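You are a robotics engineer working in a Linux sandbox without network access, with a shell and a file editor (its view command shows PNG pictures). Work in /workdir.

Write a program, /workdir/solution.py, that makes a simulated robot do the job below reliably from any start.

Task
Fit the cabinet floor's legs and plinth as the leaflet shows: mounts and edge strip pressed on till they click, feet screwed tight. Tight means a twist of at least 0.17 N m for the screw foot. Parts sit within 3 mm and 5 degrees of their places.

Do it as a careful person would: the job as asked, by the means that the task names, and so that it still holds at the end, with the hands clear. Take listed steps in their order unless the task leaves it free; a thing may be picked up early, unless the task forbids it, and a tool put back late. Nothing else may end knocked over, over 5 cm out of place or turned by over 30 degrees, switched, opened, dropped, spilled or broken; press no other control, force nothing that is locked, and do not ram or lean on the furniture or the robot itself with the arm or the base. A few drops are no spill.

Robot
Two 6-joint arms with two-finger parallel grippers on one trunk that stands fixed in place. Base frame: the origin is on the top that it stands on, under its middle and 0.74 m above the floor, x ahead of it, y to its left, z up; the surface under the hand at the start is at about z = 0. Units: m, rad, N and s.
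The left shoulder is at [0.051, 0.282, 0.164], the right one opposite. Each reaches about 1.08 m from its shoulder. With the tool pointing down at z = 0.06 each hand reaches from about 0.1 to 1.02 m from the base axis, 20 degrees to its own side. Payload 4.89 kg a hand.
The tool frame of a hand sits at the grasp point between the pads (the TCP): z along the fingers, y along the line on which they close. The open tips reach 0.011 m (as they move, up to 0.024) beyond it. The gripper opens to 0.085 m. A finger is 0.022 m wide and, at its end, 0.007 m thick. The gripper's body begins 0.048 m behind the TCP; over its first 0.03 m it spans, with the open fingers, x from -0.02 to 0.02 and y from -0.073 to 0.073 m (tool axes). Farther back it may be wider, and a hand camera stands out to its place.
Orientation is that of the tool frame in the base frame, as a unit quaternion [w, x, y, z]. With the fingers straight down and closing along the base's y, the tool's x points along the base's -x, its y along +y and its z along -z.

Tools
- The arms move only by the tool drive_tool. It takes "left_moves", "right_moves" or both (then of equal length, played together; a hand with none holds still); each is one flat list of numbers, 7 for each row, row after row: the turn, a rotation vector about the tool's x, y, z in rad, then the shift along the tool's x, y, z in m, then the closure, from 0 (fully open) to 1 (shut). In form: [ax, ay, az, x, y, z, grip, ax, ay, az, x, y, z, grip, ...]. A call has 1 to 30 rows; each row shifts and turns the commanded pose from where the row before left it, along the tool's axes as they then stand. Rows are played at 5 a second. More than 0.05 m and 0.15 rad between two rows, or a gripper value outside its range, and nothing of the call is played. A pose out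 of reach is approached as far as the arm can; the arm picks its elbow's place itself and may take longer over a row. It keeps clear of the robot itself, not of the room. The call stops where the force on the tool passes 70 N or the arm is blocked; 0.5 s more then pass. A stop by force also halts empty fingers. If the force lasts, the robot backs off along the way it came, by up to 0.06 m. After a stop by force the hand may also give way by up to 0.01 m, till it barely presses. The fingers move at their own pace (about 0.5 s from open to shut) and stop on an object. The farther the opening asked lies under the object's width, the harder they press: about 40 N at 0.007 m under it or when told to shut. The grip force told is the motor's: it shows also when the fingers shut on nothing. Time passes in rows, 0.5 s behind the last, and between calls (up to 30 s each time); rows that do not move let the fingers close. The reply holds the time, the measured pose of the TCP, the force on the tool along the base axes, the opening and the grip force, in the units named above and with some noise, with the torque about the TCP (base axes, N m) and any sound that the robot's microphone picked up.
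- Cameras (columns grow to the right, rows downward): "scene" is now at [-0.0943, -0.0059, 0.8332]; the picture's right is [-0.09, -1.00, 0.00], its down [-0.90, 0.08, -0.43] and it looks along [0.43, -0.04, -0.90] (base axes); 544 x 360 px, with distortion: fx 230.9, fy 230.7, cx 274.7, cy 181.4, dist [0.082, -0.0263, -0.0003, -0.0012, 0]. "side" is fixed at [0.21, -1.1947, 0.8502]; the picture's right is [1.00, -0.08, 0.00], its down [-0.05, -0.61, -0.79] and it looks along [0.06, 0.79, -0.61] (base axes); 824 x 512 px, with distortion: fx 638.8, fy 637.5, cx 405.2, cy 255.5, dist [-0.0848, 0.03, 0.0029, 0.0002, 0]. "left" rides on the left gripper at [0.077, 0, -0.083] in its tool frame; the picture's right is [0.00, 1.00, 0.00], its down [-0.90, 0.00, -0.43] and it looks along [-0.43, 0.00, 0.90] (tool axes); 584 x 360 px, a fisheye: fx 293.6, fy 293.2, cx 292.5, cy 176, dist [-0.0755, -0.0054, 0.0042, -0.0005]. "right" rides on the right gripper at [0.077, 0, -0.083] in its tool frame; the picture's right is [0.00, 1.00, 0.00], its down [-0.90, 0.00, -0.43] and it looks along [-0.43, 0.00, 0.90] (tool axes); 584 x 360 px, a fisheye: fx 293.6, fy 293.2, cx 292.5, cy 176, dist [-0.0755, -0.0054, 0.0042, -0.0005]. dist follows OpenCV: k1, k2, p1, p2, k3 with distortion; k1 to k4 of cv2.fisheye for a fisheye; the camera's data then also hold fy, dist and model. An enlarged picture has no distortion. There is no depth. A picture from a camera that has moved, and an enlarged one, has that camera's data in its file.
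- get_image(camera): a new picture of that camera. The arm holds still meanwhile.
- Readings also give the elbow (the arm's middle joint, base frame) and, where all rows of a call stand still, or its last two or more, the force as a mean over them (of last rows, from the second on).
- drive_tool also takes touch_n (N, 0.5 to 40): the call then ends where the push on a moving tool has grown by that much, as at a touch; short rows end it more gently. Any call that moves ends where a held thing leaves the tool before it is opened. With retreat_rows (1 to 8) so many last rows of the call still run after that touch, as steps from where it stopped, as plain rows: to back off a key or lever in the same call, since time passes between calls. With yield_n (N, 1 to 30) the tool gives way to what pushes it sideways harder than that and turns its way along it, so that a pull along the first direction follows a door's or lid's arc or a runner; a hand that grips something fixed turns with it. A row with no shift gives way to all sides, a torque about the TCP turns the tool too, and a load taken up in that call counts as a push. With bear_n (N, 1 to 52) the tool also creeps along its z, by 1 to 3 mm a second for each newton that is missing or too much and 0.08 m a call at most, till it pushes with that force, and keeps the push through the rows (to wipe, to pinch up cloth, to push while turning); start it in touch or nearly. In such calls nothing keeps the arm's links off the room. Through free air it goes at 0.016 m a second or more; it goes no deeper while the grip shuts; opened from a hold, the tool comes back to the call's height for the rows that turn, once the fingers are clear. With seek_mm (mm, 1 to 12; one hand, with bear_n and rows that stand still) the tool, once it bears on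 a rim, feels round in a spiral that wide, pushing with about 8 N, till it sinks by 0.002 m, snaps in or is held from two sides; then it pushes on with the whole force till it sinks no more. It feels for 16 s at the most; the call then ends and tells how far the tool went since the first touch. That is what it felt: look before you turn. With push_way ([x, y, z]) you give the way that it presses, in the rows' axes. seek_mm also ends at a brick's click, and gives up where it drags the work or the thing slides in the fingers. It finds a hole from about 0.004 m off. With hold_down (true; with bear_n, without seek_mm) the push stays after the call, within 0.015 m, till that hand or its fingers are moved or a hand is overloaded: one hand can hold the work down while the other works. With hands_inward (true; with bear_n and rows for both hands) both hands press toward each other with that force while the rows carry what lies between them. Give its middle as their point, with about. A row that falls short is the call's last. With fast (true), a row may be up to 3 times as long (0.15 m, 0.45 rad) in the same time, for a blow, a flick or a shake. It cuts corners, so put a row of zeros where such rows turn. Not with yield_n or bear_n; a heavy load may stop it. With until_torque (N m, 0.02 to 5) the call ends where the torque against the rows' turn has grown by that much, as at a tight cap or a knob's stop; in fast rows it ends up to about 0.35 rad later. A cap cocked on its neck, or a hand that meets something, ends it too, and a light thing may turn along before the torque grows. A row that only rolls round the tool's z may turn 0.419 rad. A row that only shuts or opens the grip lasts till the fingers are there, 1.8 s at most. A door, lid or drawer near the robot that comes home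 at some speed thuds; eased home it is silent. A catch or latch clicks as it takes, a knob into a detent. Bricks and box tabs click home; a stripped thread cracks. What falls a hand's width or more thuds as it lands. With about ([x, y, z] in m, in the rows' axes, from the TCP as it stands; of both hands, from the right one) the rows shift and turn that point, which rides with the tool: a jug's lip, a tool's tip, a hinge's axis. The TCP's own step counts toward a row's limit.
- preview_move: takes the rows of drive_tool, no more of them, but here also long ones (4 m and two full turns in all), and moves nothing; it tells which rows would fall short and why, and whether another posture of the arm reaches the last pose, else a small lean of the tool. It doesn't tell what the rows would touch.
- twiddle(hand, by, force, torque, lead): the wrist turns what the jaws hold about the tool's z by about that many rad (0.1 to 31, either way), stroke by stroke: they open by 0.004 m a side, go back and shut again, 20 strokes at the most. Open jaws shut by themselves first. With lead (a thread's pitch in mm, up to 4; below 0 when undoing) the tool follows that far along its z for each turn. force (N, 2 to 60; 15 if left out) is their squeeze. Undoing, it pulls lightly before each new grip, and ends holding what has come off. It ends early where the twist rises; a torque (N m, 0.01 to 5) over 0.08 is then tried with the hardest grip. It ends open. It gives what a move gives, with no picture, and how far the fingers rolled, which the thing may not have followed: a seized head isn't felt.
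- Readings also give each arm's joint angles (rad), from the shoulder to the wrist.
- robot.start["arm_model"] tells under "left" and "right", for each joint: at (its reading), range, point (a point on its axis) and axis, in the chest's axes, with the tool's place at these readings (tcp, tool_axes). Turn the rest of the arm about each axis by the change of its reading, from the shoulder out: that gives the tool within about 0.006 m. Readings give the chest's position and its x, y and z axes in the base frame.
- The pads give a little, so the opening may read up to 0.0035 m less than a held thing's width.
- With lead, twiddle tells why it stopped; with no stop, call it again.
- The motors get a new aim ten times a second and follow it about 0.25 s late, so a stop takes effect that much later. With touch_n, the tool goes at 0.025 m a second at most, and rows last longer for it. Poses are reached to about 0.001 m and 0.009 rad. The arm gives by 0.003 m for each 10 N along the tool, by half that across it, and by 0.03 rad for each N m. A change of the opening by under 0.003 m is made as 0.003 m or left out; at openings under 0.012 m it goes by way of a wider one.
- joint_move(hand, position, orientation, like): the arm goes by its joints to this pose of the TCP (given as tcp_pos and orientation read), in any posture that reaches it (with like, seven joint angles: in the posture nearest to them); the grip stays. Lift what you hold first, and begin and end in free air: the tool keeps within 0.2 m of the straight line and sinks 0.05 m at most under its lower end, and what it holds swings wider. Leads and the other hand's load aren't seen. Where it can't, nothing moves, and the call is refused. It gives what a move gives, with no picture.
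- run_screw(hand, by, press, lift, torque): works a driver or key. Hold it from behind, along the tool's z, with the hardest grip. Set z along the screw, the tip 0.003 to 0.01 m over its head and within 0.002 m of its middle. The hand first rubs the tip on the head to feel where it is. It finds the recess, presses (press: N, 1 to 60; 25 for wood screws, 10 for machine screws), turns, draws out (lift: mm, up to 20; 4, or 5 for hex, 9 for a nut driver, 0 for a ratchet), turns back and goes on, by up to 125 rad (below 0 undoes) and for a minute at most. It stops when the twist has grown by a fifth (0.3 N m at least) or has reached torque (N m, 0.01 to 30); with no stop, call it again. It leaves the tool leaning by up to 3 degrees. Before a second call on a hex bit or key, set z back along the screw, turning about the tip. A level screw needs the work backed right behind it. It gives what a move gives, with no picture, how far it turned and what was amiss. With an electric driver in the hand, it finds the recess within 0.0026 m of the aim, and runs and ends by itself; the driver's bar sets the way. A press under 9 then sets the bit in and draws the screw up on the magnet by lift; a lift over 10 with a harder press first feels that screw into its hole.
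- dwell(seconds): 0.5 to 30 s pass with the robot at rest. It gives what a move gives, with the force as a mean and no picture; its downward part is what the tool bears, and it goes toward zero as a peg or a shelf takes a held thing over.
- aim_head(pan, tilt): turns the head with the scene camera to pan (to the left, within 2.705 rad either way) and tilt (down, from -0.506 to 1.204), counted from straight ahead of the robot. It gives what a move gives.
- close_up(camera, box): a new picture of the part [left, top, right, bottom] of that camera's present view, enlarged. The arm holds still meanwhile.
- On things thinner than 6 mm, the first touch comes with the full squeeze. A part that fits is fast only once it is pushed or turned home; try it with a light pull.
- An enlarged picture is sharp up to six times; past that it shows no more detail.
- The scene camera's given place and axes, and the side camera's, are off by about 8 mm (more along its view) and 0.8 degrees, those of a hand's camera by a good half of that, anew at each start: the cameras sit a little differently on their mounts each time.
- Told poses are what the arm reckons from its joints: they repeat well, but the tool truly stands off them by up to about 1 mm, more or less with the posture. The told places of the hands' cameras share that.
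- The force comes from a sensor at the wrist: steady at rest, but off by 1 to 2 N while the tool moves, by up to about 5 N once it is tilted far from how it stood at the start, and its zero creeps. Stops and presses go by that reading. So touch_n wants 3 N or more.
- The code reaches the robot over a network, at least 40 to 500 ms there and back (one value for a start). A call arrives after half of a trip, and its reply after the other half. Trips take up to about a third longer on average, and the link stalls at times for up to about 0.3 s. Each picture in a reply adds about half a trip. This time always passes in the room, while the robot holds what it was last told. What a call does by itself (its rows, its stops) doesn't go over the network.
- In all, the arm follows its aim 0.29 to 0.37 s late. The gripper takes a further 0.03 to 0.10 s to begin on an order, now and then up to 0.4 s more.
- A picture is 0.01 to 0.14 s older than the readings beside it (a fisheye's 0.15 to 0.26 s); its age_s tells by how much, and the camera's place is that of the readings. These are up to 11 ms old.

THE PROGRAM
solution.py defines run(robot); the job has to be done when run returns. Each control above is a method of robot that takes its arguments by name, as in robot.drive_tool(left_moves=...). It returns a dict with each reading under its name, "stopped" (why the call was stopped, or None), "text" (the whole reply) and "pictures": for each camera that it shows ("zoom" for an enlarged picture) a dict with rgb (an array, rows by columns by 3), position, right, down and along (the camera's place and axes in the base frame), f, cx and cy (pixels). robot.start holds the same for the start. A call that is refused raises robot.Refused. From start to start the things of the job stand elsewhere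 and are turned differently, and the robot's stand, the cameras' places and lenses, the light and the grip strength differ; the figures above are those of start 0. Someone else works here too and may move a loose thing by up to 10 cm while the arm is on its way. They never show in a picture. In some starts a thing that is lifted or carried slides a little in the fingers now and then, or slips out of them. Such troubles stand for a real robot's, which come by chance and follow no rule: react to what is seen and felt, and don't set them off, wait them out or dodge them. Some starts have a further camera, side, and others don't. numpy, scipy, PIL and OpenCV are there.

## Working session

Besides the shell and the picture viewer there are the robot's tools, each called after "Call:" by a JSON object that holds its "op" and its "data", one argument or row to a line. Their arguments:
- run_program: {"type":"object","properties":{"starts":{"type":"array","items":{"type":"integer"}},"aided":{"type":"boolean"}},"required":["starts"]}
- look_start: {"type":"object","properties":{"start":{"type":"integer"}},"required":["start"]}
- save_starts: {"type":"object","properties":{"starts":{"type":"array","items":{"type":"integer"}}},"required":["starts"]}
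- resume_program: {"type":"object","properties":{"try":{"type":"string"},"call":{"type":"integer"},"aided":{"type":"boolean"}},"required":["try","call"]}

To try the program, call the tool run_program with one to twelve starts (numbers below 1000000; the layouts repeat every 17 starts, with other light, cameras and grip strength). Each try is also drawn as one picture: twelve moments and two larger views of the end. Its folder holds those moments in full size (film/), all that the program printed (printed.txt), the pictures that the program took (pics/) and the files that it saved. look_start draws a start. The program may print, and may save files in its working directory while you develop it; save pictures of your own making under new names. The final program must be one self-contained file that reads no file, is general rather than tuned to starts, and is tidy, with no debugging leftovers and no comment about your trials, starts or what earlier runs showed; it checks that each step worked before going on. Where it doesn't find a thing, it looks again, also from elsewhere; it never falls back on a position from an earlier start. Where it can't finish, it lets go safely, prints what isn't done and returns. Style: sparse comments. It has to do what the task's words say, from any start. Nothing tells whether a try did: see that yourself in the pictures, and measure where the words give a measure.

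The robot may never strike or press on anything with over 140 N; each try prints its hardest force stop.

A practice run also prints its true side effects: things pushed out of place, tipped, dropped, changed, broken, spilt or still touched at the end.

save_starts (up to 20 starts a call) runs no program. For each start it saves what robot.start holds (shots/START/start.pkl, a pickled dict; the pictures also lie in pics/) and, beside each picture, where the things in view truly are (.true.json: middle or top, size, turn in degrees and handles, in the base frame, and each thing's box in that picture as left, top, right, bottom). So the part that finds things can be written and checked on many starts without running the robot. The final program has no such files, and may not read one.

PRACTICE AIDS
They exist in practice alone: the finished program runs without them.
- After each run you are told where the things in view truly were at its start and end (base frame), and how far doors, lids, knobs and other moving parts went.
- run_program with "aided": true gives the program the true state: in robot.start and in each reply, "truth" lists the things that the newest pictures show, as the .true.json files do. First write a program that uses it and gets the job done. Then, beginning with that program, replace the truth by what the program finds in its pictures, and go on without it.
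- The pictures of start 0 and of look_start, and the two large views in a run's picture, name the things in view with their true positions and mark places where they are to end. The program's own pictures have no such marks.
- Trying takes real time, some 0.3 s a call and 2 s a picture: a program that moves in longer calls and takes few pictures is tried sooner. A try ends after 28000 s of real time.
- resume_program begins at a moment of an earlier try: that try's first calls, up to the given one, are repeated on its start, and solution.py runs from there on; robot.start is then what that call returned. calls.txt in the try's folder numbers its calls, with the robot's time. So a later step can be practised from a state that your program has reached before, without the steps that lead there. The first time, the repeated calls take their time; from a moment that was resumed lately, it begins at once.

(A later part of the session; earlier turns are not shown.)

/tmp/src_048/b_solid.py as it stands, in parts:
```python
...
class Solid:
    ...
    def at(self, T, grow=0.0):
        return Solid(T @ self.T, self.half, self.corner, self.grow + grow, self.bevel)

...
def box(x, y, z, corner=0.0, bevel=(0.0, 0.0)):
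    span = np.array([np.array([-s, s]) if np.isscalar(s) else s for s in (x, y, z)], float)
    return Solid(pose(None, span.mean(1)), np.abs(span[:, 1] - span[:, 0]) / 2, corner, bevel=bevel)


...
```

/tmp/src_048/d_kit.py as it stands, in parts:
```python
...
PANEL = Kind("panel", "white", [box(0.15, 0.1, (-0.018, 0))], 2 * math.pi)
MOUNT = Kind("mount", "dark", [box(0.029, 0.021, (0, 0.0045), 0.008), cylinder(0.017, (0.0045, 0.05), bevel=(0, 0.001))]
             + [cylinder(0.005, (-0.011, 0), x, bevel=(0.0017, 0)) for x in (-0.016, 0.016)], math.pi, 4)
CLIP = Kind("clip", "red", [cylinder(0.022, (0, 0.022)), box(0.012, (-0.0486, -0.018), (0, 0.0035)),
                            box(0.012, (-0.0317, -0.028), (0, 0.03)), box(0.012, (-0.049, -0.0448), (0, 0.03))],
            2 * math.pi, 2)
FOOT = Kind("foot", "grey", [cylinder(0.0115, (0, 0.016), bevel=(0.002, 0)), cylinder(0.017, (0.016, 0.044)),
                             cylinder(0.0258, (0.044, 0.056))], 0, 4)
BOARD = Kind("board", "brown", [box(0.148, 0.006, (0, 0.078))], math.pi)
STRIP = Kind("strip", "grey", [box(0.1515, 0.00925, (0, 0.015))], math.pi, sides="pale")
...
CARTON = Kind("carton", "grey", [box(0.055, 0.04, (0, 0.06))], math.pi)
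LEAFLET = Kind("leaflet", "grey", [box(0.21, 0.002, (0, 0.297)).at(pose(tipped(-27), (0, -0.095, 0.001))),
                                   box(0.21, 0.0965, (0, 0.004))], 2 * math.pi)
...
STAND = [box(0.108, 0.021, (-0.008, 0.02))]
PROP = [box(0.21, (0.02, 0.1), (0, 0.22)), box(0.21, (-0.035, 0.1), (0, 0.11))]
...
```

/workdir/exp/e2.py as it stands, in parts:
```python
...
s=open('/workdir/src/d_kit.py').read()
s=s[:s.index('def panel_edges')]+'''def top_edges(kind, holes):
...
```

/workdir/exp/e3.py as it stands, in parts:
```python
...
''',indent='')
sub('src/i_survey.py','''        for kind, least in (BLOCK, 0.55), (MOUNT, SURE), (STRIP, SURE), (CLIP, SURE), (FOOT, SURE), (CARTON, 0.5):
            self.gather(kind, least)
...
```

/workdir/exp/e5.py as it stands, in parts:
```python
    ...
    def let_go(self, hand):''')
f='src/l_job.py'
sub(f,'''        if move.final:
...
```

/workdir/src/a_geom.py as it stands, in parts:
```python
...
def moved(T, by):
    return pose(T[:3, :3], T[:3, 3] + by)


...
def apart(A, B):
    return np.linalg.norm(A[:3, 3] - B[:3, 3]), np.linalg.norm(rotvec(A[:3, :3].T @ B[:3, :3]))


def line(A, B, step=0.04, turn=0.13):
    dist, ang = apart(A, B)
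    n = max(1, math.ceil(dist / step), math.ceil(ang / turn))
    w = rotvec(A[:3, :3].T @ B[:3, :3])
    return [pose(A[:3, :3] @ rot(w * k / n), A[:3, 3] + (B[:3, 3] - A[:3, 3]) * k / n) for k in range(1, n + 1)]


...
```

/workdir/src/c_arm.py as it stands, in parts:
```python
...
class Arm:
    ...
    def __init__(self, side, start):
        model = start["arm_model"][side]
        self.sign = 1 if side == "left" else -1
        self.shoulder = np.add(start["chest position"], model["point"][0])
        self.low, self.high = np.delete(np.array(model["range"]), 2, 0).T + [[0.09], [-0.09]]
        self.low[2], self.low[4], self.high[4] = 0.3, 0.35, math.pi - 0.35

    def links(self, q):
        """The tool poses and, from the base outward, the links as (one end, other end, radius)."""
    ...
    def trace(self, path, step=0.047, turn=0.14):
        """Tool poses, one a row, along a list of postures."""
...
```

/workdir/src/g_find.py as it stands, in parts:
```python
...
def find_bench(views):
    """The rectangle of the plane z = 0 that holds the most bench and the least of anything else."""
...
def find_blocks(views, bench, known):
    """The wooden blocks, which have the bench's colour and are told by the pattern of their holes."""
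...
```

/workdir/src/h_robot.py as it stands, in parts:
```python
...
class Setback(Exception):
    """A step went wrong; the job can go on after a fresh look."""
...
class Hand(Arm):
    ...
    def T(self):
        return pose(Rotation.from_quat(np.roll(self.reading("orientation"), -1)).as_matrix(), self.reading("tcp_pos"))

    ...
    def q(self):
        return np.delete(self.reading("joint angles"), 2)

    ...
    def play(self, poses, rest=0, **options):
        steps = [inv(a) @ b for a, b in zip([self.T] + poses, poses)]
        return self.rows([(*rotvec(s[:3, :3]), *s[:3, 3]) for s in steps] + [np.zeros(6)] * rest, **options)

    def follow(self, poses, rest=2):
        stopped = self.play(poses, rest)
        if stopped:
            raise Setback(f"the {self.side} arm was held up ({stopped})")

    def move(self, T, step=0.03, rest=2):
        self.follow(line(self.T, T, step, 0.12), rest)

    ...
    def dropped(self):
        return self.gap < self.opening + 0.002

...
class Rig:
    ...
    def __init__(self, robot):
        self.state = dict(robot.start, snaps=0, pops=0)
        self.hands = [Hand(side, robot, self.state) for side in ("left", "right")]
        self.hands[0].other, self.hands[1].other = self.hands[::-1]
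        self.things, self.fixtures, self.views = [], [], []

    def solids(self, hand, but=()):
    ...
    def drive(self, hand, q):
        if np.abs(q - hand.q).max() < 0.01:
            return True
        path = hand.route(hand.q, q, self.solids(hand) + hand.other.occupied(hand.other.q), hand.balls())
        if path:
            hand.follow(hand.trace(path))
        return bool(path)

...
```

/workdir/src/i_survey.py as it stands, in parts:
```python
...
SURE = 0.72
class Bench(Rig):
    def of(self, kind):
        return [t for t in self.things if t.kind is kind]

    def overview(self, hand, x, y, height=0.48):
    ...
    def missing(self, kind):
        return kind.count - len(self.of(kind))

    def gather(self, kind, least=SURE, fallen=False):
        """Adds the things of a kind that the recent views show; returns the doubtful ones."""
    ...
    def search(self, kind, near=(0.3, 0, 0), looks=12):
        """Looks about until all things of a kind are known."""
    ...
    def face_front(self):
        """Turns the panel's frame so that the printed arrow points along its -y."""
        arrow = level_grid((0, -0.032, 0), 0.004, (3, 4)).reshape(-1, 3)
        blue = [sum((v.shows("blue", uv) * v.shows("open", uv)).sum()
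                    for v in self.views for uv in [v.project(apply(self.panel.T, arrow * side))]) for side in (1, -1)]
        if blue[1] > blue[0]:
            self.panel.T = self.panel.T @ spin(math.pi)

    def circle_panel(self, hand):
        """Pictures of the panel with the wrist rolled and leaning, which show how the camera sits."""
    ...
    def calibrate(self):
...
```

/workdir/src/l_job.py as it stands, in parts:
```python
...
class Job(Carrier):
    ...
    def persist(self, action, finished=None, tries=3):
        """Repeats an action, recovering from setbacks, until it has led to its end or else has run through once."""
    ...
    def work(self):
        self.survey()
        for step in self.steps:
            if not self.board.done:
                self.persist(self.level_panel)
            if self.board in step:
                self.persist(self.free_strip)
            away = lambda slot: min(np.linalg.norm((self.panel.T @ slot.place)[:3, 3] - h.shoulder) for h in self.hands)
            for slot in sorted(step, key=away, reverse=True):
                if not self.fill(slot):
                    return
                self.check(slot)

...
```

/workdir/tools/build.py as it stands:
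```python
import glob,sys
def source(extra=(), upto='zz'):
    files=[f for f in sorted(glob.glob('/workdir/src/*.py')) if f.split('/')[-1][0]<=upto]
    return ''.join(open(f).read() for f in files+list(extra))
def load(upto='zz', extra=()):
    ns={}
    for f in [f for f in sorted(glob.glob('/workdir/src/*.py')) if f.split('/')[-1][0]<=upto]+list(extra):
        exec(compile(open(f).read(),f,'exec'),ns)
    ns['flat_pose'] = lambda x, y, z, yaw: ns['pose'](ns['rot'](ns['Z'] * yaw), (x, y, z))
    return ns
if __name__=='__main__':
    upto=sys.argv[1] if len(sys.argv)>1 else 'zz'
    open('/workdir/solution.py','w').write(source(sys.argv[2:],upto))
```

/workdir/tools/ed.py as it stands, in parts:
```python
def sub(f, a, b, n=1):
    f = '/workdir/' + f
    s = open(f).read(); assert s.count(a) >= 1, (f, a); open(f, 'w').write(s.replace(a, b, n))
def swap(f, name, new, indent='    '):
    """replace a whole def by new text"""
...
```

```bash
cd /workdir && python - <<'E'
import sys; sys.path.insert(0,'tools')
from ed import *
swap('src/i_survey.py','survey','''    def stake_out(self, low_things_known):
        """Keeps the arms off the stands and off whatever is not known yet; a shoulder that swings outward could
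        meet the standing board."""
        self.fixtures = [s.at(t.T) for kind, solids in ((BOARD, STAND), (LEAFLET, PROP))
                         for t in self.of(kind) for s in solids]
        if not low_things_known:
            self.fixtures += [box(2, 2, (0, 0.07))] + [box((0.42, 1), 0.6, (0, 0.28))] * self.missing(LEAFLET)
        for hand in self.hands:
            hand.low[0] = hand.widest if self.of(BOARD) else min(hand.q[0] - 0.05, -0.3)

    def find_big_things(self):
        for least, *places in ((0.8, (0.43, 0.33), (0.25, 0.1)), (0.8, (0.55, 0.12), (0.36, 0.22, 0.6)),
                               (0.62, (0.3, -0.05), (0.55, 0.4))):
            for hand in sorted(self.hands, key=lambda h: -h.sign * h.T[1, 3]):
                for place in places:
                    self.overview(hand, *place)
            self.top = find_bench(self.views)
            for kind, score in (PANEL, 0.62), (BOARD, min(0.62, least - 0.07)), (LEAFLET, least):
                self.gather(kind, score)
            if len(self.things) == 3:
                break
        if not self.of(PANEL):
            raise Setback("the panel was not found")
        self.panel = self.of(PANEL)[0]
        self.face_front()

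    def survey(self):
        self.things, self.views = [], []
        self.stake_out(False)
        for hand in self.hands:
            hand.move(moved(hand.T, Z * max(0.38 - hand.T[2, 3], 0.02)), 0.045, 0)
        self.find_big_things()
        self.stake_out(False)
        for hand in sorted(self.hands, key=lambda h: h.sign * h.T[1, 3]):
            self.circle_panel(hand)
            self.overview(hand, 0.6, 0.45, 0.45)
            self.overview(hand, 0.28, 0.64, 0.45)
        self.calibrate()
        for kind in BOARD, LEAFLET:
            self.gather(kind, 0.55)
        self.things += find_blocks(self.views, self.top, self.things)
        for kind, least in (MOUNT, SURE), (STRIP, SURE), (CLIP, SURE), (FOOT, SURE), (CARTON, 0.5):
            self.gather(kind, least)
        for kind in BOARD, STRIP, MOUNT, CLIP, FOOT:
            self.stake_out(True)
            self.search(kind, looks=4)
        self.homes = {t.kind: t.T for t in self.things}''')
sub('src/c_arm.py','''        self.low[2], self.low[4], self.high[4] = 0.3, 0.35, math.pi - 0.35
''','''        self.low[2], self.low[4], self.high[4] = 0.3, 0.35, math.pi - 0.35
        self.widest = self.low[0]
''')
sub('src/h_robot.py','''        self.things, self.fixtures, self.views = [], [], []
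''','''        self.things, self.fixtures, self.views, self.homes = [], [], [], {}
''')
sub('src/h_robot.py','''    def move(self, T, step=0.03, rest=2):''','''    def sweep(self, poses):
        """Follows a way through free air, and goes back a little if the arm runs into something after all."""
        way = [self.T] + poses
        try:
            self.follow(poses)
        except Setback:
            if not (self.load and self.dropped()):
                reached = np.argmin([sum(apart(self.T, T)) for T in way])
                self.play(line(self.T, way[max(reached - 2, 0)]))
            raise

    def move(self, T, step=0.03, rest=2):''')
sub('src/h_robot.py','hand.follow(hand.trace(path))','hand.sweep(hand.trace(path))')
sub('src/l_job.py','''        self.survey()
        for step in self.steps:
''','''        self.persist(self.survey)
        for step in self.steps if self.homes else []:
''')
E
grep -n "homes" src/*.py exp/dbg.py | cut -c1-140; python tools/build.py zz exp/dbg.py; OMP_NUM_THREADS=1 timeout 500 python exp/smoke.py 2 2>&1 | tail -3;  for r in 79 83 84 85; do echo == $r; grep -E -B3 -A6 "SETBACK" runs/049_start$r/log.txt | grep -v "^ *[0-9]* #[0-9]*     " | cut -c1-150 | head -24; done
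```

```text
src/h_robot.py:169:        self.things, self.fixtures, self.views, self.homes = [], [], [], {}
src/i_survey.py:110:        self.homes = {t.kind: t.T for t in self.things}
src/k_carry.py:155:        taker.load, taker.origin, taker.exit = thing, self.homes.get(thing.kind, giver.origin), None
src/l_job.py:503:        for step in self.steps if self.homes else []:
exp/dbg.py:70:    s.things = [Thing(globals()[k], T, sc) for k, T, sc in ck['things']]; s.homes = {t.kind: t.T for t in s.things}; s.panel =
m True 119/1s | m True 174/4s | m True 232/4s | m True 300/2s | c True 378/1s | c True 418/1s | f True 557/3s | f True 669/2s | f True 780/2s | f True 893/1s | b True 964/1s | s True 1030/1s | end 1318.6000000000824
== 79
  426 #171 take True gap 44.0 
  430 #172 seat SETBACK the right arm was held up (stopped in row 15 (right hand): the held thing left the tool; the commanded pose is now the measure
  432 #174 look (480.0,-160.0,20.0) True 
  436 #176 look (510.9,-173.1,14.9) True 
  436 #176 search clip True [4.5s]
  441 #178 look (556.3,-220.3,27.6) True 
  445 #180 look (556.3,-220.3,27.6) True 
  445 #180 review foot True err (0.4,-0.5,-0.8) yaw 0.0 tilt 0.7/0 z [0. 0. 1.] 
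== 83
  383 #184 next_move left clip (485.5,-154.6,13.9) cost 1.8 w44 lean 0,0 FINAL to (438.4,89.4,26.6) 
  392 #187 inspect err (-0.1,-0.2,-1.1) yaw 0.2 tilt 0.4/0 
  399 #191 take SETBACK a clip was not gripped well
  403 #194 look (484.9,-154.2,13.9) True 
  407 #196 look (484.9,-154.2,13.9) True 
  407 #196 review clip False err (52.9,69.8,-1.1) yaw 5.2 tilt 0.4/0 z [ 0. -0.  1.] 
  409 #198 look (480.0,-160.0,20.0) True 
  409 #198 search clip True 
  413 #200 look (401.3,-53.5,27.4) True 
== 84
  489 #216 next_move left foot (144.6,-268.3,27.2) cost 1.1 w51 lean 0,0 FINAL to (390.0,-41.1,56.5) [2.3s]
  499 #219 inspect err (-0.3,-0.6,-0.1) yaw 0.0 tilt 0.2/0 
  507 #223 take SETBACK a foot was not gripped well
  512 #226 look (275.2,-154.6,7.6) True 
  519 #229 look (275.2,-154.6,7.6) True 
  524 #231 look (275.2,-154.6,7.6) True 
  524 #231 review strip True err (0.8,1.3,0.8) yaw 0.1 tilt 14.2/0 z [-0.  -0.2  1. ] [4.2s]
  530 #233 look (145.7,-266.6,27.9) True 
  534 #235 look (145.7,-266.6,27.9) True 
== 85
  421 #200 inspect err (-0.6,0.7,-0.2) yaw 0.4 tilt 0.2/0 
  430 #204 take SETBACK the right arm was held up (stopped in row 6 (right hand): the held thing left the tool; the commanded pose is now the measured
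  432 #206 look (480.0,-400.0,20.0) True 
  432 #206 search clip True 
  436 #208 look (369.4,-519.7,28.1) True 
  440 #210 look (369.4,-519.7,28.1) True 
  440 #210 review foot True err (0.2,0.4,-0.7) yaw 0.0 tilt 0.6/0 z [0. 0. 1.] 
  440 #210 next_move right clip (444.7,-409.5,15.1) cost 1.7 w44 lean 0,0 FINAL to (162.7,-86.9,26.7) 
```

```bash
cd /workdir && grep -E "next_move|SETBACK|review|search|fill|inspect" runs/049_start84/log.txt | cut -c1-140 | sed -n '18,75p' | grep -v "inspect err (.\{1,16\}) yaw -\?0" ; echo; grep -E "survey|next_move|SETBACK|review|search|fill" runs/049_start79/log.txt | cut -c1-400 | head -24
```

```text
  396 #174 fill ======== mount True loose 0 [4.0s]
  396 #174 next_move right clip (631.6,-238.8,14.1) cost 1.7 w44 lean 0,0 FINAL to (390.1,-41.1,26.0) 
  445 #195 fill ======== clip True loose 0 [2.6s]
  445 #195 next_move right clip (492.6,341.8,14.0) cost 1.8 w44 lean 0,0 FINAL to (180.1,-33.8,26.7) 
  489 #216 fill ======== clip True loose 0 
  489 #216 next_move left foot (144.6,-268.3,27.2) cost 1.1 w51 lean 0,0 FINAL to (390.0,-41.1,56.5) [2.3s]
  507 #223 take SETBACK a foot was not gripped well
  524 #231 review strip True err (0.8,1.3,0.8) yaw 0.1 tilt 14.2/0 z [-0.  -0.2  1. ] [4.2s]
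  534 #235 review foot False err (48.7,-80.6,-0.1) yaw 0.0 tilt 0.2/0 z [-0.  0.  1.] 
  536 #237 search foot True 
  536 #237 next_move right foot (97.0,-186.1,27.6) cost 1.1 w51 lean 0,0 FINAL to (390.0,-41.1,56.5) [2.3s]
  647 #287 fill ======== foot True loose 0 [11.8s]
  647 #287 next_move left foot (345.3,424.7,30.9) cost 1.1 w51 lean 0,0 FINAL to (393.6,61.9,54.3) 
  764 #339 fill ======== foot True loose 0 [3.6s]
  764 #339 next_move left foot (254.9,-384.4,27.8) cost 1.8 w51 lean 15,15 FINAL to (179.4,-33.9,55.5) 
  874 #390 fill ======== foot True loose 0 [3.5s]
  874 #390 next_move left foot (203.1,502.3,28.9) cost 2.2 w51 lean 28,28 FINAL to (183.2,70.7,54.6) 
  986 #442 fill ======== foot True loose 0 [2.5s]
  986 #442 next_move left board (340.6,261.1,46.6) cost 1.1 w12 lean 1,0 FINAL to (283.2,-75.8,29.5) 
 1020 #462 fill ======== board True loose 0 
 1029 #467 next_move NONE 
 1040 #473 review strip True err (-0.9,0.4,-0.1) yaw 0.1 tilt 0.1/0 z [ 0. -0.  1.] [3.7s]
 1040 #473 next_move left strip (275.1,-154.6,7.9) cost 6.6 w18 lean 35,35 detour to (180.0,200.0,0.0) 
 1072 #487 next_move right strip (179.5,198.8,7.6) cost 1.8 w18 lean 0,6 FINAL to (281.9,-81.9,94.0) 
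 1133 #519 fill ======== strip True loose 0 [7.2s]

  119 #39 survey pa85(295.9,13.1,11.7) bo77(340.6,261.1,46.4) le91(654,54,133.3) bl84(299.9,-283.3,12.2) bl81(300.7,381.9,12.2) mo91(169.7,-339.2,19.5) mo84(309.1,538.1,19.4) mo82(243.6,-428,19.8) st79(224.4,-150,7.6) cl79(496.8,-316,14.4) fo89(354.4,-394.5,27.7) fo87(402.8,475.9,28.1) fo83(556.3,-220.3,27.6) fo76(201.3,425.6,27.8) ca62(760.3,-494.8,30) mo82(274,288.8,38.6) cl72(551.5,356.2,14.1) 
  119 #39 next_move left mount (309.1,538.1,19.4) cost 3.4 w34 lean 57,38 FINAL to (407.4,-22.7,21.1) 
  190 #67 fill ======== mount True loose 0 [2.6s]
  190 #67 next_move right mount (243.6,-428.0,19.8) cost 4.4 w34 lean 57,38 FINAL to (391.6,80.8,21.1) 
  247 #93 fill ======== mount True loose 0 [2.9s]
  247 #93 next_move left mount (169.7,-339.2,19.5) cost 5.9 w34 lean 22,22 detour to (440.6,-460.0,21.3) 
  288 #108 next_move right mount (460.6,-461.2,19.9) cost 3.3 w34 lean 33,62 FINAL to (200.4,-54.6,21.3) 
  346 #135 fill ======== mount True loose 0 [3.5s]
  346 #135 next_move NONE [5.0s]
  363 #140 review mount True err (0.0,-0.8,2.3) yaw -0.3 tilt 5.0/4 z [-0.   0.1  1. ] 
  363 #140 next_move right mount (276.0,288.2,47.3) cost 2.0 w34 lean 5,0 FINAL to (184.8,49.3,21.7) 
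  409 #165 fill ======== mount True loose 0 [8.2s]
  409 #165 next_move right clip (496.8,-316.0,14.4) cost 1.7 w44 lean 0,0 FINAL to (408.2,-22.0,26.5) 
  430 #172 seat SETBACK the right arm was held up (stopped in row 15 (right hand): the held thing left the tool; the commanded pose is now the measured one)
  436 #176 search clip True [4.5s]
  445 #180 review foot True err (0.4,-0.5,-0.8) yaw 0.0 tilt 0.7/0 z [0. 0. 1.] 
  460 #186 review strip True err (-0.1,0.6,0.2) yaw 0.0 tilt 1.0/0 z [-0. -0.  1.] [3.9s]
  460 #186 next_move right clip (510.6,-173.0,14.6) cost 1.7 w44 lean 0,0 FINAL to (408.2,-22.0,26.5) 
  507 #211 fill ======== clip True loose 0 [11.5s]
  507 #211 next_move left clip (551.5,356.2,14.1) cost 1.7 w44 lean 0,0 FINAL to (200.4,-54.8,26.7) 
  549 #232 fill ======== clip True loose 0 
  549 #232 next_move left foot (556.4,-220.5,27.2) cost 1.0 w51 lean 1,0 FINAL to (408.1,-22.2,56.4) [2.4s]
  664 #283 fill ======== foot True loose 0 [4.3s]
  664 #283 next_move left foot (354.4,-394.5,27.7) cost 1.0 w51 lean 0,0 FINAL to (392.1,80.1,55.4) 
```

Call:
{"op": "run_program", "data": {
  "starts": [87,88,89,90,91,92,93,94,95,96,97,98],
  "aided": true
}}

```text
start 87: the program ran to its end; ended at 3032 s after 1379 calls; force stops 0; side effects: none; picture: runs/050_start87/film.png
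truly, at the start (base frame, m): cabinet floor panel middle [0.199, 0.16, 0.012], turned -84.0 degrees; plinth clip middle [0.546, 0.557, 0.015], turned 31.0 degrees; plinth clip middle [0.51, -0.226, 0.015], turned 22.0 degrees; plinth board middle [0.34, 0.36, 0.047], turned 0.0 degrees; leg mount middle [0.387, 0.245, 0.023], turned -96.0 degrees; screw foot middle [0.403, 0.472, 0.028], turned 117.0 degrees; leg mount middle [0.145, -0.176, 0.02], turned -82.0 degrees; screw foot middle [0.229, -0.292, 0.028], turned -164.0 degrees; leg mount middle [0.174, 0.549, 0.02], turned 49.0 degrees; screw foot middle [0.472, 0.297, 0.028], turned 107.0 degrees; leg mount middle [0.438, 0.102, 0.023], turned -3.0 degrees; screw foot middle [0.34, -0.335, 0.028], turned -26.0 degrees; plinth edge strip middle [0.351, -0.07, 0.008], turned -2.0 degrees; leaflet middle [0.629, 0.091, 0.133], turned -93.0 degrees
truly, at the end (base frame, m): cabinet floor panel middle [0.276, 0.167, 0.012], turned -85.0 degrees; plinth clip middle [0.22, 0.056, 0.042], turned -85.0 degrees; plinth clip middle [0.202, 0.266, 0.041], turned -86.0 degrees; plinth board middle [0.188, 0.104, 0.065], turned -85.0 degrees; leg mount middle [0.319, 0.276, 0.041], turned -86.0 degrees; screw foot middle [0.319, 0.276, 0.083], turned 83.0 degrees; leg mount middle [0.234, 0.058, 0.041], turned -85.0 degrees; screw foot middle [0.215, 0.267, 0.083], turned -105.0 degrees; leg mount middle [0.215, 0.267, 0.041], turned -85.0 degrees; screw foot middle [0.338, 0.067, 0.083], turned 153.0 degrees; leg mount middle [0.338, 0.067, 0.041], turned -86.0 degrees; screw foot middle [0.234, 0.058, 0.083], turned 51.0 degrees; plinth edge strip middle [0.178, 0.159, 0.102], turned -85.0 degrees
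Setback: a strip did not go in
Setback: no way was found to move a strip
Setback: no way was found to move a strip
Setback: no way was found to move a strip
Setback: the plinth is not in its clips
Setback: the plinth is not in its clips
Not done: a mount or the strip has not clicked home; the plinth does not stand true

start 88: the program ran to its end; ended at 1014 s after 530 calls; force stops 0; side effects: none; picture: runs/050_start88/film.png
truly, at the start (base frame, m): cabinet floor panel middle [0.33, -0.15, 0.012], turned -90.0 degrees; plinth clip middle [0.301, 0.325, 0.015], turned -139.0 degrees; plinth clip middle [0.465, -0.544, 0.015], turned 109.0 degrees; plinth board middle [0.34, 0.06, 0.047], turned 0.0 degrees; leg mount middle [0.51, 0.216, 0.02], turned 164.0 degrees; screw foot middle [0.158, 0.271, 0.028], turned 123.0 degrees; leg mount middle [0.204, -0.391, 0.02], turned 107.0 degrees; screw foot middle [0.192, -0.505, 0.028], turned 116.0 degrees; leg mount middle [0.172, 0.176, 0.02], turned 108.0 degrees; screw foot middle [0.421, 0.327, 0.028], turned 90.0 degrees; leg mount middle [0.504, -0.414, 0.02], turned 149.0 degrees; screw foot middle [0.31, -0.657, 0.028], turned 92.0 degrees; plinth edge strip middle [0.34, -0.359, 0.008], turned 0.0 degrees; leaflet middle [0.63, -0.078, 0.133], turned -93.0 degrees
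truly, at the end (base frame, m): cabinet floor panel middle [0.328, -0.149, 0.012], turned -90.0 degrees; plinth clip middle [0.261, -0.043, 0.041], turned -91.0 degrees; plinth clip middle [0.26, -0.253, 0.041], turned -91.0 degrees; plinth board middle [0.236, -0.15, 0.069], turned 90.0 degrees; leg mount middle [0.38, -0.044, 0.041], turned 90.0 degrees; screw foot middle [0.276, -0.044, 0.083], turned 103.0 degrees; leg mount middle [0.379, -0.254, 0.041], turned 89.0 degrees; screw foot middle [0.275, -0.254, 0.083], turned -112.0 degrees; leg mount middle [0.276, -0.044, 0.041], turned 89.0 degrees; screw foot middle [0.379, -0.254, 0.083], turned 42.0 degrees; leg mount middle [0.275, -0.254, 0.041], turned -91.0 degrees; screw foot middle [0.38, -0.044, 0.083], turned -164.0 degrees; plinth edge strip middle [0.236, -0.15, 0.103], turned 90.0 degrees
Setback: the right arm was held up (stopped in row 6 (right hand): the held thing left the tool; the commanded pose is now the measured one)
Setback: a clip was not gripped well
All parts are fitted.

start 89: the program ran to its end; ended at 1309 s after 613 calls; force stops 0; side effects: none; picture: runs/050_start89/film.png
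truly, at the start (base frame, m): cabinet floor panel middle [0.283, -0.095, 0.012], turned 176.0 degrees; plinth clip middle [0.353, 0.32, 0.015], turned 179.0 degrees; plinth clip middle [0.538, -0.479, 0.015], turned -8.0 degrees; plinth board middle [0.34, 0.06, 0.047], turned 0.0 degrees; leg mount middle [0.489, 0.206, 0.02], turned -104.0 degrees; screw foot middle [0.106, 0.146, 0.028], turned -12.0 degrees; leg mount middle [0.405, -0.342, 0.027], turned -82.0 degrees; screw foot middle [0.135, -0.27, 0.028], turned -79.0 degrees; leg mount middle [0.181, 0.134, 0.02], turned 89.0 degrees; screw foot middle [0.19, 0.318, 0.028], turned 68.0 degrees; leg mount middle [0.18, -0.546, 0.02], turned -177.0 degrees; screw foot middle [0.447, -0.624, 0.028], turned -65.0 degrees; plinth edge strip middle [0.32, -0.358, 0.008], turned -9.0 degrees; leaflet middle [0.625, -0.174, 0.133], turned -85.0 degrees; taped screw carton middle [0.71, -0.7, 0.03], turned -98.0 degrees
truly, at the end (base frame, m): cabinet floor panel middle [0.282, -0.096, 0.012], turned 175.0 degrees; plinth clip middle [0.393, -0.038, 0.041], turned 175.0 degrees; plinth clip middle [0.184, -0.021, 0.041], turned 174.0 degrees; plinth board middle [0.292, -0.005, 0.069], turned -5.0 degrees; leg mount middle [0.383, -0.157, 0.041], turned 174.0 degrees; screw foot middle [0.392, -0.053, 0.083], turned -53.0 degrees; leg mount middle [0.392, -0.053, 0.041], turned 174.0 degrees; screw foot middle [0.182, -0.036, 0.083], turned -48.0 degrees; leg mount middle [0.182, -0.036, 0.041], turned 174.0 degrees; screw foot middle [0.173, -0.139, 0.083], turned -26.0 degrees; leg mount middle [0.173, -0.139, 0.041], turned -6.0 degrees; screw foot middle [0.383, -0.157, 0.083], turned 9.0 degrees;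 plinth edge strip middle [0.292, -0.005, 0.103], turned -5.0 degrees
Setback: a clip did not go in
All parts are fitted.

start 90: the program ran to its end; ended at 1278 s after 565 calls; force stops 0; side effects: none; picture: runs/050_start90/film.png
truly, at the start (base frame, m): cabinet floor panel middle [0.33, 0.05, 0.012], turned -90.0 degrees; plinth clip middle [0.514, 0.324, 0.015], turned -71.0 degrees; plinth clip middle [0.119, -0.241, 0.015], turned -26.0 degrees; plinth board middle [0.34, 0.26, 0.047], turned 0.0 degrees; leg mount middle [0.173, 0.315, 0.02], turned -17.0 degrees; screw foot middle [0.179, 0.501, 0.028], turned -106.0 degrees; leg mount middle [0.47, -0.216, 0.02], turned 149.0 degrees; screw foot middle [0.255, -0.325, 0.036], turned -90.0 degrees; leg mount middle [0.43, 0.443, 0.02], turned 128.0 degrees; screw foot middle [0.137, 0.131, 0.028], turned 163.0 degrees; leg mount middle [0.071, -0.111, 0.02], turned -34.0 degrees; screw foot middle [0.432, -0.387, 0.028], turned 64.0 degrees; plinth edge strip middle [0.261, -0.147, 0.008], turned -5.0 degrees; leaflet middle [0.628, 0.011, 0.133], turned -92.0 degrees; taped screw carton middle [0.71, -0.5, 0.03], turned -98.0 degrees
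truly, at the end (base frame, m): cabinet floor panel middle [0.328, 0.05, 0.012], turned -90.0 degrees; plinth clip middle [0.262, 0.156, 0.041], turned -91.0 degrees; plinth clip middle [0.261, -0.055, 0.041], turned -91.0 degrees; plinth board middle [0.237, 0.05, 0.069], turned 90.0 degrees; leg mount middle [0.277, 0.155, 0.041], turned -91.0 degrees; screw foot middle [0.277, 0.155, 0.083], turned -156.0 degrees; leg mount middle [0.381, 0.155, 0.041], turned -91.0 degrees; screw foot middle [0.381, 0.155, 0.083], turned -22.0 degrees; leg mount middle [0.38, -0.055, 0.041], turned 89.0 degrees; screw foot middle [0.38, -0.055, 0.083], turned -175.0 degrees; leg mount middle [0.276, -0.055, 0.041], turned 89.0 degrees; screw foot middle [0.276, -0.055, 0.083], turned 73.0 degrees; plinth edge strip middle [0.236, 0.05, 0.103], turned -90.0 degrees
Setback: the left arm was held up (stopped in row 6 (left hand): the held thing left the tool; the commanded pose is now the measured one)
All parts are fitted.

start 91: the program ran to its end; ended at 1248 s after 551 calls; force stops 0; side effects: none; picture: runs/050_start91/film.png
truly, at the start (base frame, m): cabinet floor panel middle [0.304, -0.064, 0.012], turned 91.0 degrees; plinth clip middle [0.546, 0.259, 0.015], turned 160.0 degrees; plinth clip middle [0.448, -0.534, 0.015], turned 84.0 degrees; plinth board middle [0.29, 0.11, 0.047], turned 0.0 degrees; leg mount middle [0.112, 0.286, 0.02], turned -47.0 degrees; screw foot middle [0.105, 0.188, 0.02], turned -83.0 degrees; leg mount middle [0.368, -0.282, 0.025], turned 102.0 degrees; screw foot middle [0.08, -0.548, 0.02], turned -100.0 degrees; leg mount middle [0.11, 0.082, 0.02], turned -165.0 degrees; screw foot middle [0.35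, 0.299, 0.028], turned 17.0 degrees; leg mount middle [0.248, -0.324, 0.034], turned -102.0 degrees; screw foot middle [0.393, -0.393, 0.028], turned 103.0 degrees; plinth edge strip middle [0.29, -0.31, 0.008], turned 0.0 degrees; leaflet middle [0.601, -0.079, 0.133], turned -97.0 degrees; taped screw carton middle [0.66, -0.65, 0.03], turned -98.0 degrees
truly, at the end (base frame, m): cabinet floor panel middle [0.303, -0.063, 0.012], turned 91.0 degrees; plinth clip middle [0.368, 0.043, 0.041], turned 91.0 degrees; plinth clip middle [0.371, -0.168, 0.041], turned 90.0 degrees; plinth board middle [0.394, -0.063, 0.069], turned 91.0 degrees; leg mount middle [0.252, -0.169, 0.041], turned 90.0 degrees; screw foot middle [0.252, -0.169, 0.083], turned -24.0 degrees; leg mount middle [0.249, 0.041, 0.041], turned -90.0 degrees; screw foot middle [0.356, -0.168, 0.083], turned 129.0 degrees; leg mount middle [0.353, 0.043, 0.041], turned -89.0 degrees; screw foot middle [0.249, 0.041, 0.083], turned 16.0 degrees; leg mount middle [0.356, -0.168, 0.041], turned -90.0 degrees; screw foot middle [0.353, 0.043, 0.083], turned 167.0 degrees; plinth edge strip middle [0.395, -0.063, 0.103], turned 91.0 degrees
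Setback: the fingers met something on the way to a mount
All parts are fitted.

start 92: the program ran to its end; ended at 1281 s after 559 calls; force stops 0; side effects: none; picture: runs/050_start92/film.png
truly, at the start (base frame, m): cabinet floor panel middle [0.31, -0.11, 0.012], turned -170.0 degrees; plinth clip middle [0.545, 0.216, 0.015], turned 54.0 degrees; plinth clip middle [0.622, -0.477, 0.015], turned -73.0 degrees; plinth board middle [0.34, 0.06, 0.047], turned 0.0 degrees; leg mount middle [0.173, 0.253, 0.02], turned -129.0 degrees; screw foot middle [0.091, 0.105, 0.028], turned 98.0 degrees; leg mount middle [0.445, -0.578, 0.02], turned -4.0 degrees; screw foot middle [0.288, -0.288, 0.031], turned 1.0 degrees; leg mount middle [0.414, 0.138, 0.02], turned -144.0 degrees; screw foot middle [0.294, 0.341, 0.028], turned -86.0 degrees; leg mount middle [0.218, -0.387, 0.027], turned -53.0 degrees; screw foot middle [0.366, -0.595, 0.028], turned 65.0 degrees; plinth edge strip middle [0.34, -0.36, 0.008], turned 0.0 degrees; taped screw carton middle [0.71, -0.7, 0.03], turned -98.0 degrees; leaflet middle [0.634, -0.212, 0.133], turned -93.0 degrees
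truly, at the end (base frame, m): cabinet floor panel middle [0.309, -0.11, 0.012], turned -170.0 degrees; plinth clip middle [0.401, -0.027, 0.041], turned -171.0 degrees; plinth clip middle [0.194, -0.062, 0.041], turned -171.0 degrees; plinth board middle [0.293, -0.02, 0.069], turned 10.0 degrees; leg mount middle [0.404, -0.042, 0.041], turned -171.0 degrees; screw foot middle [0.214, -0.179, 0.083], turned 109.0 degrees; leg mount middle [0.421, -0.144, 0.041], turned -171.0 degrees; screw foot middle [0.404, -0.042, 0.083], turned 50.0 degrees; leg mount middle [0.196, -0.077, 0.041], turned -171.0 degrees; screw foot middle [0.196, -0.077, 0.083], turned -92.0 degrees; leg mount middle [0.214, -0.179, 0.041], turned -170.0 degrees; screw foot middle [0.421, -0.144, 0.083], turned 144.0 degrees; plinth edge strip middle [0.293, -0.02, 0.103], turned 10.0 degrees
All parts are fitted.

start 93: the program ran to its end; ended at 1129 s after 520 calls; force stops 0; side effects: none; picture: runs/050_start93/film.png
truly, at the start (base frame, m): cabinet floor panel middle [0.33, -0.05, 0.012], turned -90.0 degrees; plinth clip middle [0.556, 0.286, 0.015], turned 89.0 degrees; plinth clip middle [0.575, -0.311, 0.015], turned -8.0 degrees; plinth board middle [0.34, 0.16, 0.047], turned 0.0 degrees; leg mount middle [0.308, 0.404, 0.02], turned -12.0 degrees; screw foot middle [0.185, 0.275, 0.028], turned -55.0 degrees; leg mount middle [0.4, -0.286, 0.029], turned 179.0 degrees; screw foot middle [0.034, -0.262, 0.028], turned -156.0 degrees; leg mount middle [0.167, 0.011, 0.02], turned -121.0 degrees; screw foot middle [0.4, 0.383, 0.028], turned 3.0 degrees; leg mount middle [0.228, -0.261, 0.031], turned -173.0 degrees; screw foot middle [0.166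, -0.527, 0.028], turned 21.0 degrees; plinth edge strip middle [0.34, -0.26, 0.008], turned 0.0 degrees; leaflet middle [0.655, -0.027, 0.133], turned -92.0 degrees; taped screw carton middle [0.71, -0.6, 0.03], turned -98.0 degrees
truly, at the end (base frame, m): cabinet floor panel middle [0.33, -0.05, 0.012], turned -90.0 degrees; plinth clip middle [0.263, 0.055, 0.041], turned -90.0 degrees; plinth clip middle [0.262, -0.155, 0.041], turned -90.0 degrees; plinth board middle [0.238, -0.049, 0.069], turned -90.0 degrees; leg mount middle [0.381, -0.155, 0.041], turned -91.0 degrees; screw foot middle [0.381, -0.155, 0.083], turned -87.0 degrees; leg mount middle [0.382, 0.055, 0.041], turned -91.0 degrees; screw foot middle [0.382, 0.055, 0.083], turned -105.0 degrees; leg mount middle [0.278, 0.055, 0.041], turned -91.0 degrees; screw foot middle [0.278, 0.055, 0.083], turned -40.0 degrees; leg mount middle [0.277, -0.155, 0.041], turned -90.0 degrees; screw foot middle [0.277, -0.155, 0.083], turned -176.0 degrees; plinth edge strip middle [0.238, -0.049, 0.103], turned -90.0 degrees
Setback: the right arm was held up (stopped in row 6 (right hand): the held thing left the tool; the commanded pose is now the measured one)
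All parts are fitted.

start 94: the program ran to its end; ended at 1482 s after 640 calls; force stops 0; side effects: none; picture: runs/050_start94/film.png
truly, at the start (base frame, m): cabinet floor panel middle [0.213, -0.012, 0.012], turned -95.0 degrees; plinth clip middle [0.461, 0.332, 0.015], turned 176.0 degrees; plinth clip middle [0.406, -0.275, 0.015], turned -170.0 degrees; plinth board middle [0.34, 0.21, 0.047], turned 0.0 degrees; leg mount middle [0.285, 0.437, 0.02], turned 81.0 degrees; screw foot middle [0.359, 0.523, 0.028], turned -53.0 degrees; leg mount middle [0.484, -0.392, 0.02], turned -178.0 degrees; screw foot middle [0.249, -0.49, 0.028], turned -116.0 degrees; leg mount middle [0.345, 0.29, 0.044], turned -90.0 degrees; screw foot middle [0.606, 0.337, 0.028], turned 129.0 degrees; leg mount middle [0.451, -0.005, 0.021], turned 122.0 degrees; screw foot middle [0.411, -0.368, 0.02], turned 133.0 degrees; plinth edge strip middle [0.34, -0.21, 0.008], turned 0.0 degrees; leaflet middle [0.637, 0.03, 0.133], turned -85.0 degrees; taped screw carton middle [0.71, -0.55, 0.03], turned -98.0 degrees
truly, at the end (base frame, m): cabinet floor panel middle [0.258, -0.013, 0.012], turned -95.0 degrees; plinth clip middle [0.2, 0.097, 0.041], turned -95.0 degrees; plinth clip middle [0.183, -0.112, 0.041], turned -95.0 degrees; plinth board middle [0.167, -0.004, 0.069], turned 85.0 degrees; leg mount middle [0.198, -0.114, 0.041], turned -96.0 degrees; screw foot middle [0.198, -0.114, 0.083], turned 58.0 degrees; leg mount middle [0.215, 0.096, 0.041], turned -96.0 degrees; screw foot middle [0.302, -0.122, 0.083], turned -23.0 degrees; leg mount middle [0.319, 0.087, 0.041], turned -96.0 degrees; screw foot middle [0.319, 0.087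, 0.083], turned 101.0 degrees; leg mount middle [0.302, -0.122, 0.041], turned 84.0 degrees; screw foot middle [0.215, 0.096, 0.083], turned -33.0 degrees; plinth edge strip middle [0.167, -0.004, 0.103], turned 85.0 degrees
Setback: a clip is not where it was
Setback: a foot was not gripped well
Setback: a foot is not where it was
Setback: no way was found to move a strip
Setback: no way was found to move a strip
All parts are fitted.

start 95: the program ran to its end; ended at 1501 s after 635 calls; force stops 0; side effects: none; picture: runs/050_start95/film.png
truly, at the start (base frame, m): cabinet floor panel middle [0.349, -0.161, 0.012], turned 100.0 degrees; plinth clip middle [0.489, 0.134, 0.015], turned 62.0 degrees; plinth clip middle [0.414, -0.456, 0.015], turned 173.0 degrees; plinth board middle [0.34, 0.06, 0.047], turned 0.0 degrees; leg mount middle [0.182, -0.133, 0.02], turned 99.0 degrees; screw foot middle [0.104, 0.086, 0.028], turned -134.0 degrees; leg mount middle [0.527, -0.458, 0.02], turned 119.0 degrees; screw foot middle [0.424, -0.598, 0.028], turned -77.0 degrees; leg mount middle [0.272, 0.295, 0.02], turned 61.0 degrees; screw foot middle [0.625, 0.13, 0.028], turned 17.0 degrees; leg mount middle [0.184, -0.248, 0.02], turned 25.0 degrees; screw foot middle [0.152, -0.567, 0.028], turned -78.0 degrees; plinth edge strip middle [0.357, -0.374, 0.008], turned -6.0 degrees; leaflet middle [0.655, -0.186, 0.133], turned -91.0 degrees; taped screw carton middle [0.71, -0.7, 0.03], turned -98.0 degrees
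truly, at the end (base frame, m): cabinet floor panel middle [0.349, -0.162, 0.012], turned 101.0 degrees; plinth clip middle [0.396, -0.046, 0.041], turned 101.0 degrees; plinth clip middle [0.434, -0.252, 0.041], turned 100.0 degrees; plinth board middle [0.439, -0.144, 0.069], turned -79.0 degrees; leg mount middle [0.381, -0.049, 0.041], turned -80.0 degrees; screw foot middle [0.419, -0.255, 0.083], turned -119.0 degrees; leg mount middle [0.317, -0.274, 0.041], turned -80.0 degrees; screw foot middle [0.381, -0.049, 0.083], turned 3.0 degrees; leg mount middle [0.419, -0.255, 0.041], turned -80.0 degrees; screw foot middle [0.278, -0.068, 0.083], turned 29.0 degrees; leg mount middle [0.278, -0.068, 0.041], turned -80.0 degrees; screw foot middle [0.317, -0.274, 0.083], turned 53.0 degrees; plinth edge strip middle [0.44, -0.144, 0.103], turned -79.0 degrees
Setback: the right arm was held up (stopped in row 4 (right hand): the held thing left the tool; the commanded pose is now the measured one)
Setback: the right arm was held up (stopped in row 6 (right hand): the held thing left the tool; the commanded pose is now the measured one)
Setback: no way was found to move a strip
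Setback: no way was found to move a strip
Setback: no way was found to move a strip
Setback: no way was found to move a strip
Setback: no way was found to move a strip
Setback: no way was found to move a strip
All parts are fitted.

start 96: the program ran to its end; ended at 1041 s after 518 calls; force stops 0; side effects: none; picture: runs/050_start96/film.png
truly, at the start (base frame, m): cabinet floor panel middle [0.296, 0.013, 0.012], turned 9.0 degrees; plinth clip middle [0.552, 0.356, 0.015], turned -49.0 degrees; plinth clip middle [0.498, -0.316, 0.015], turned 163.0 degrees; plinth board middle [0.34, 0.26, 0.047], turned 0.0 degrees; leg mount middle [0.276, 0.289, 0.045], turned 0.0 degrees; screw foot middle [0.201, 0.425, 0.028], turned 116.0 degrees; leg mount middle [0.243, -0.428, 0.02], turned 56.0 degrees; screw foot middle [0.355, -0.394, 0.028], turned -62.0 degrees; leg mount middle [0.309, 0.538, 0.02], turned 170.0 degrees; screw foot middle [0.402, 0.475, 0.028], turned 61.0 degrees; leg mount middle [0.17, -0.338, 0.02], turned -17.0 degrees; screw foot middle [0.556, -0.22, 0.028], turned 167.0 degrees; plinth edge strip middle [0.225, -0.15, 0.008], turned 3.0 degrees; leaflet middle [0.649, 0.053, 0.133], turned -97.0 degrees
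truly, at the end (base frame, m): cabinet floor panel middle [0.295, 0.014, 0.012], turned 8.0 degrees; plinth clip middle [0.409, -0.037, 0.041], turned 8.0 degrees; plinth clip middle [0.201, -0.068, 0.041], turned 8.0 degrees; plinth board middle [0.308, -0.077, 0.069], turned 8.0 degrees; leg mount middle [0.184, 0.05, 0.041], turned 7.0 degrees; screw foot middle [0.184, 0.05, 0.083], turned 153.0 degrees; leg mount middle [0.199, -0.053, 0.041], turned -173.0 degrees; screw foot middle [0.392, 0.08, 0.083], turned -26.0 degrees; leg mount middle [0.407, -0.022, 0.041], turned -173.0 degrees; screw foot middle [0.199, -0.053, 0.083], turned -14.0 degrees; leg mount middle [0.392, 0.08, 0.041], turned -173.0 degrees; screw foot middle [0.407, -0.022, 0.083], turned 179.0 degrees; plinth edge strip middle [0.308, -0.077, 0.103], turned 8.0 degrees
All parts are fitted.

start 97: the program ran to its end; ended at 1204 s after 550 calls; force stops 0; side effects: none; picture: runs/050_start97/film.png
truly, at the start (base frame, m): cabinet floor panel middle [0.33, 0.15, 0.012], turned -90.0 degrees; plinth clip middle [0.511, 0.425, 0.015], turned -34.0 degrees; plinth clip middle [0.047, -0.116, 0.015], turned 84.0 degrees; plinth board middle [0.34, 0.36, 0.047], turned 0.0 degrees; leg mount middle [0.255, 0.44, 0.044], turned -90.0 degrees; screw foot middle [0.146, 0.522, 0.028], turned -165.0 degrees; leg mount middle [0.469, -0.246, 0.02], turned -100.0 degrees; screw foot middle [0.34, -0.299, 0.028], turned 30.0 degrees; leg mount middle [0.147, 0.176, 0.02], turned -23.0 degrees; screw foot middle [0.406, 0.524, 0.028], turned -165.0 degrees; leg mount middle [0.437, -0.183, 0.02], turned -37.0 degrees; screw foot middle [0.345, -0.225, 0.036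], turned -90.0 degrees; plinth edge strip middle [0.327, -0.058, 0.008], turned 0.0 degrees; leaflet middle [0.622, 0.08, 0.133], turned -92.0 degrees
truly, at the end (base frame, m): cabinet floor panel middle [0.329, 0.149, 0.012], turned -90.0 degrees; plinth clip middle [0.262, 0.045, 0.041], turned -90.0 degrees; plinth clip middle [0.262, 0.255, 0.041], turned -90.0 degrees; plinth board middle [0.238, 0.148, 0.069], turned -90.0 degrees; leg mount middle [0.382, 0.045, 0.041], turned 90.0 degrees; screw foot middle [0.277, 0.255, 0.083], turned -105.0 degrees; leg mount middle [0.381, 0.255, 0.041], turned -91.0 degrees; screw foot middle [0.278, 0.045, 0.083], turned 84.0 degrees; screw foot middle [0.381, 0.255, 0.083], turned -171.0 degrees; leg mount middle [0.278, 0.045, 0.041], turned -91.0 degrees; screw foot middle [0.382, 0.045, 0.083], turned -59.0 degrees; plinth edge strip middle [0.238, 0.149, 0.103], turned 90.0 degrees
Setback: the left arm was held up (stopped in row 7 (left hand): the held thing left the tool; the commanded pose is now the measured one)
All parts are fitted.

start 98: the program ran to its end; ended at 1228 s after 578 calls; force stops 0; side effects: none; picture: runs/050_start98/film.png
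truly, at the start (base frame, m): cabinet floor panel middle [0.261, -0.012, 0.012], turned -180.0 degrees; plinth clip middle [0.546, 0.201, 0.015], turned 95.0 degrees; plinth clip middle [0.476, -0.391, 0.015], turned 45.0 degrees; plinth board middle [0.34, 0.16, 0.047], turned 0.0 degrees; leg mount middle [0.527, 0.293, 0.02], turned 38.0 degrees; screw foot middle [0.187, 0.343, 0.028], turned -138.0 degrees; leg mount middle [0.275, -0.521, 0.02], turned -63.0 degrees; screw foot middle [0.178, -0.48, 0.02], turned -39.0 degrees; leg mount middle [0.423, 0.336, 0.02], turned -12.0 degrees; screw foot middle [0.335, 0.405, 0.02], turned 28.0 degrees; leg mount middle [0.183, -0.302, 0.02], turned 138.0 degrees; screw foot middle [0.105, -0.203, 0.028], turned 88.0 degrees; plinth edge strip middle [0.34, -0.26, 0.008], turned 0.0 degrees; leaflet middle [0.634, -0.12, 0.133], turned -88.0 degrees; taped screw carton middle [0.71, -0.6, 0.03], turned -98.0 degrees
truly, at the end (base frame, m): cabinet floor panel middle [0.261, -0.012, 0.012], turned -179.0 degrees; plinth clip middle [0.366, 0.056, 0.041], turned 180.0 degrees; plinth clip middle [0.155, 0.054, 0.041], turned 180.0 degrees; plinth board middle [0.26, 0.079, 0.069], turned 1.0 degrees; leg mount middle [0.366, 0.041, 0.041], turned 180.0 degrees; screw foot middle [0.366, -0.063, 0.083], turned -78.0 degrees; leg mount middle [0.156, -0.065, 0.041], turned 0.0 degrees; screw foot middle [0.156, -0.065, 0.083], turned -4.0 degrees; leg mount middle [0.366, -0.063, 0.041], turned 0.0 degrees; screw foot middle [0.155, 0.039, 0.083], turned 123.0 degrees; leg mount middle [0.155, 0.039, 0.041], turned 180.0 degrees; screw foot middle [0.366, 0.041, 0.083], turned 139.0 degrees; plinth edge strip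 middle [0.26, 0.08, 0.103], turned 1.0 degrees
Setback: the right arm was held up (stopped in row 19 (right hand): the held thing left the tool; the commanded pose is now the measured one)
Setback: the left arm was held up (stopped in row 5 (left hand): the held thing left the tool; the commanded pose is now the measured one)
Setback: no way was found to move a strip
Setback: no way was found to move a strip
All parts are fitted.
```

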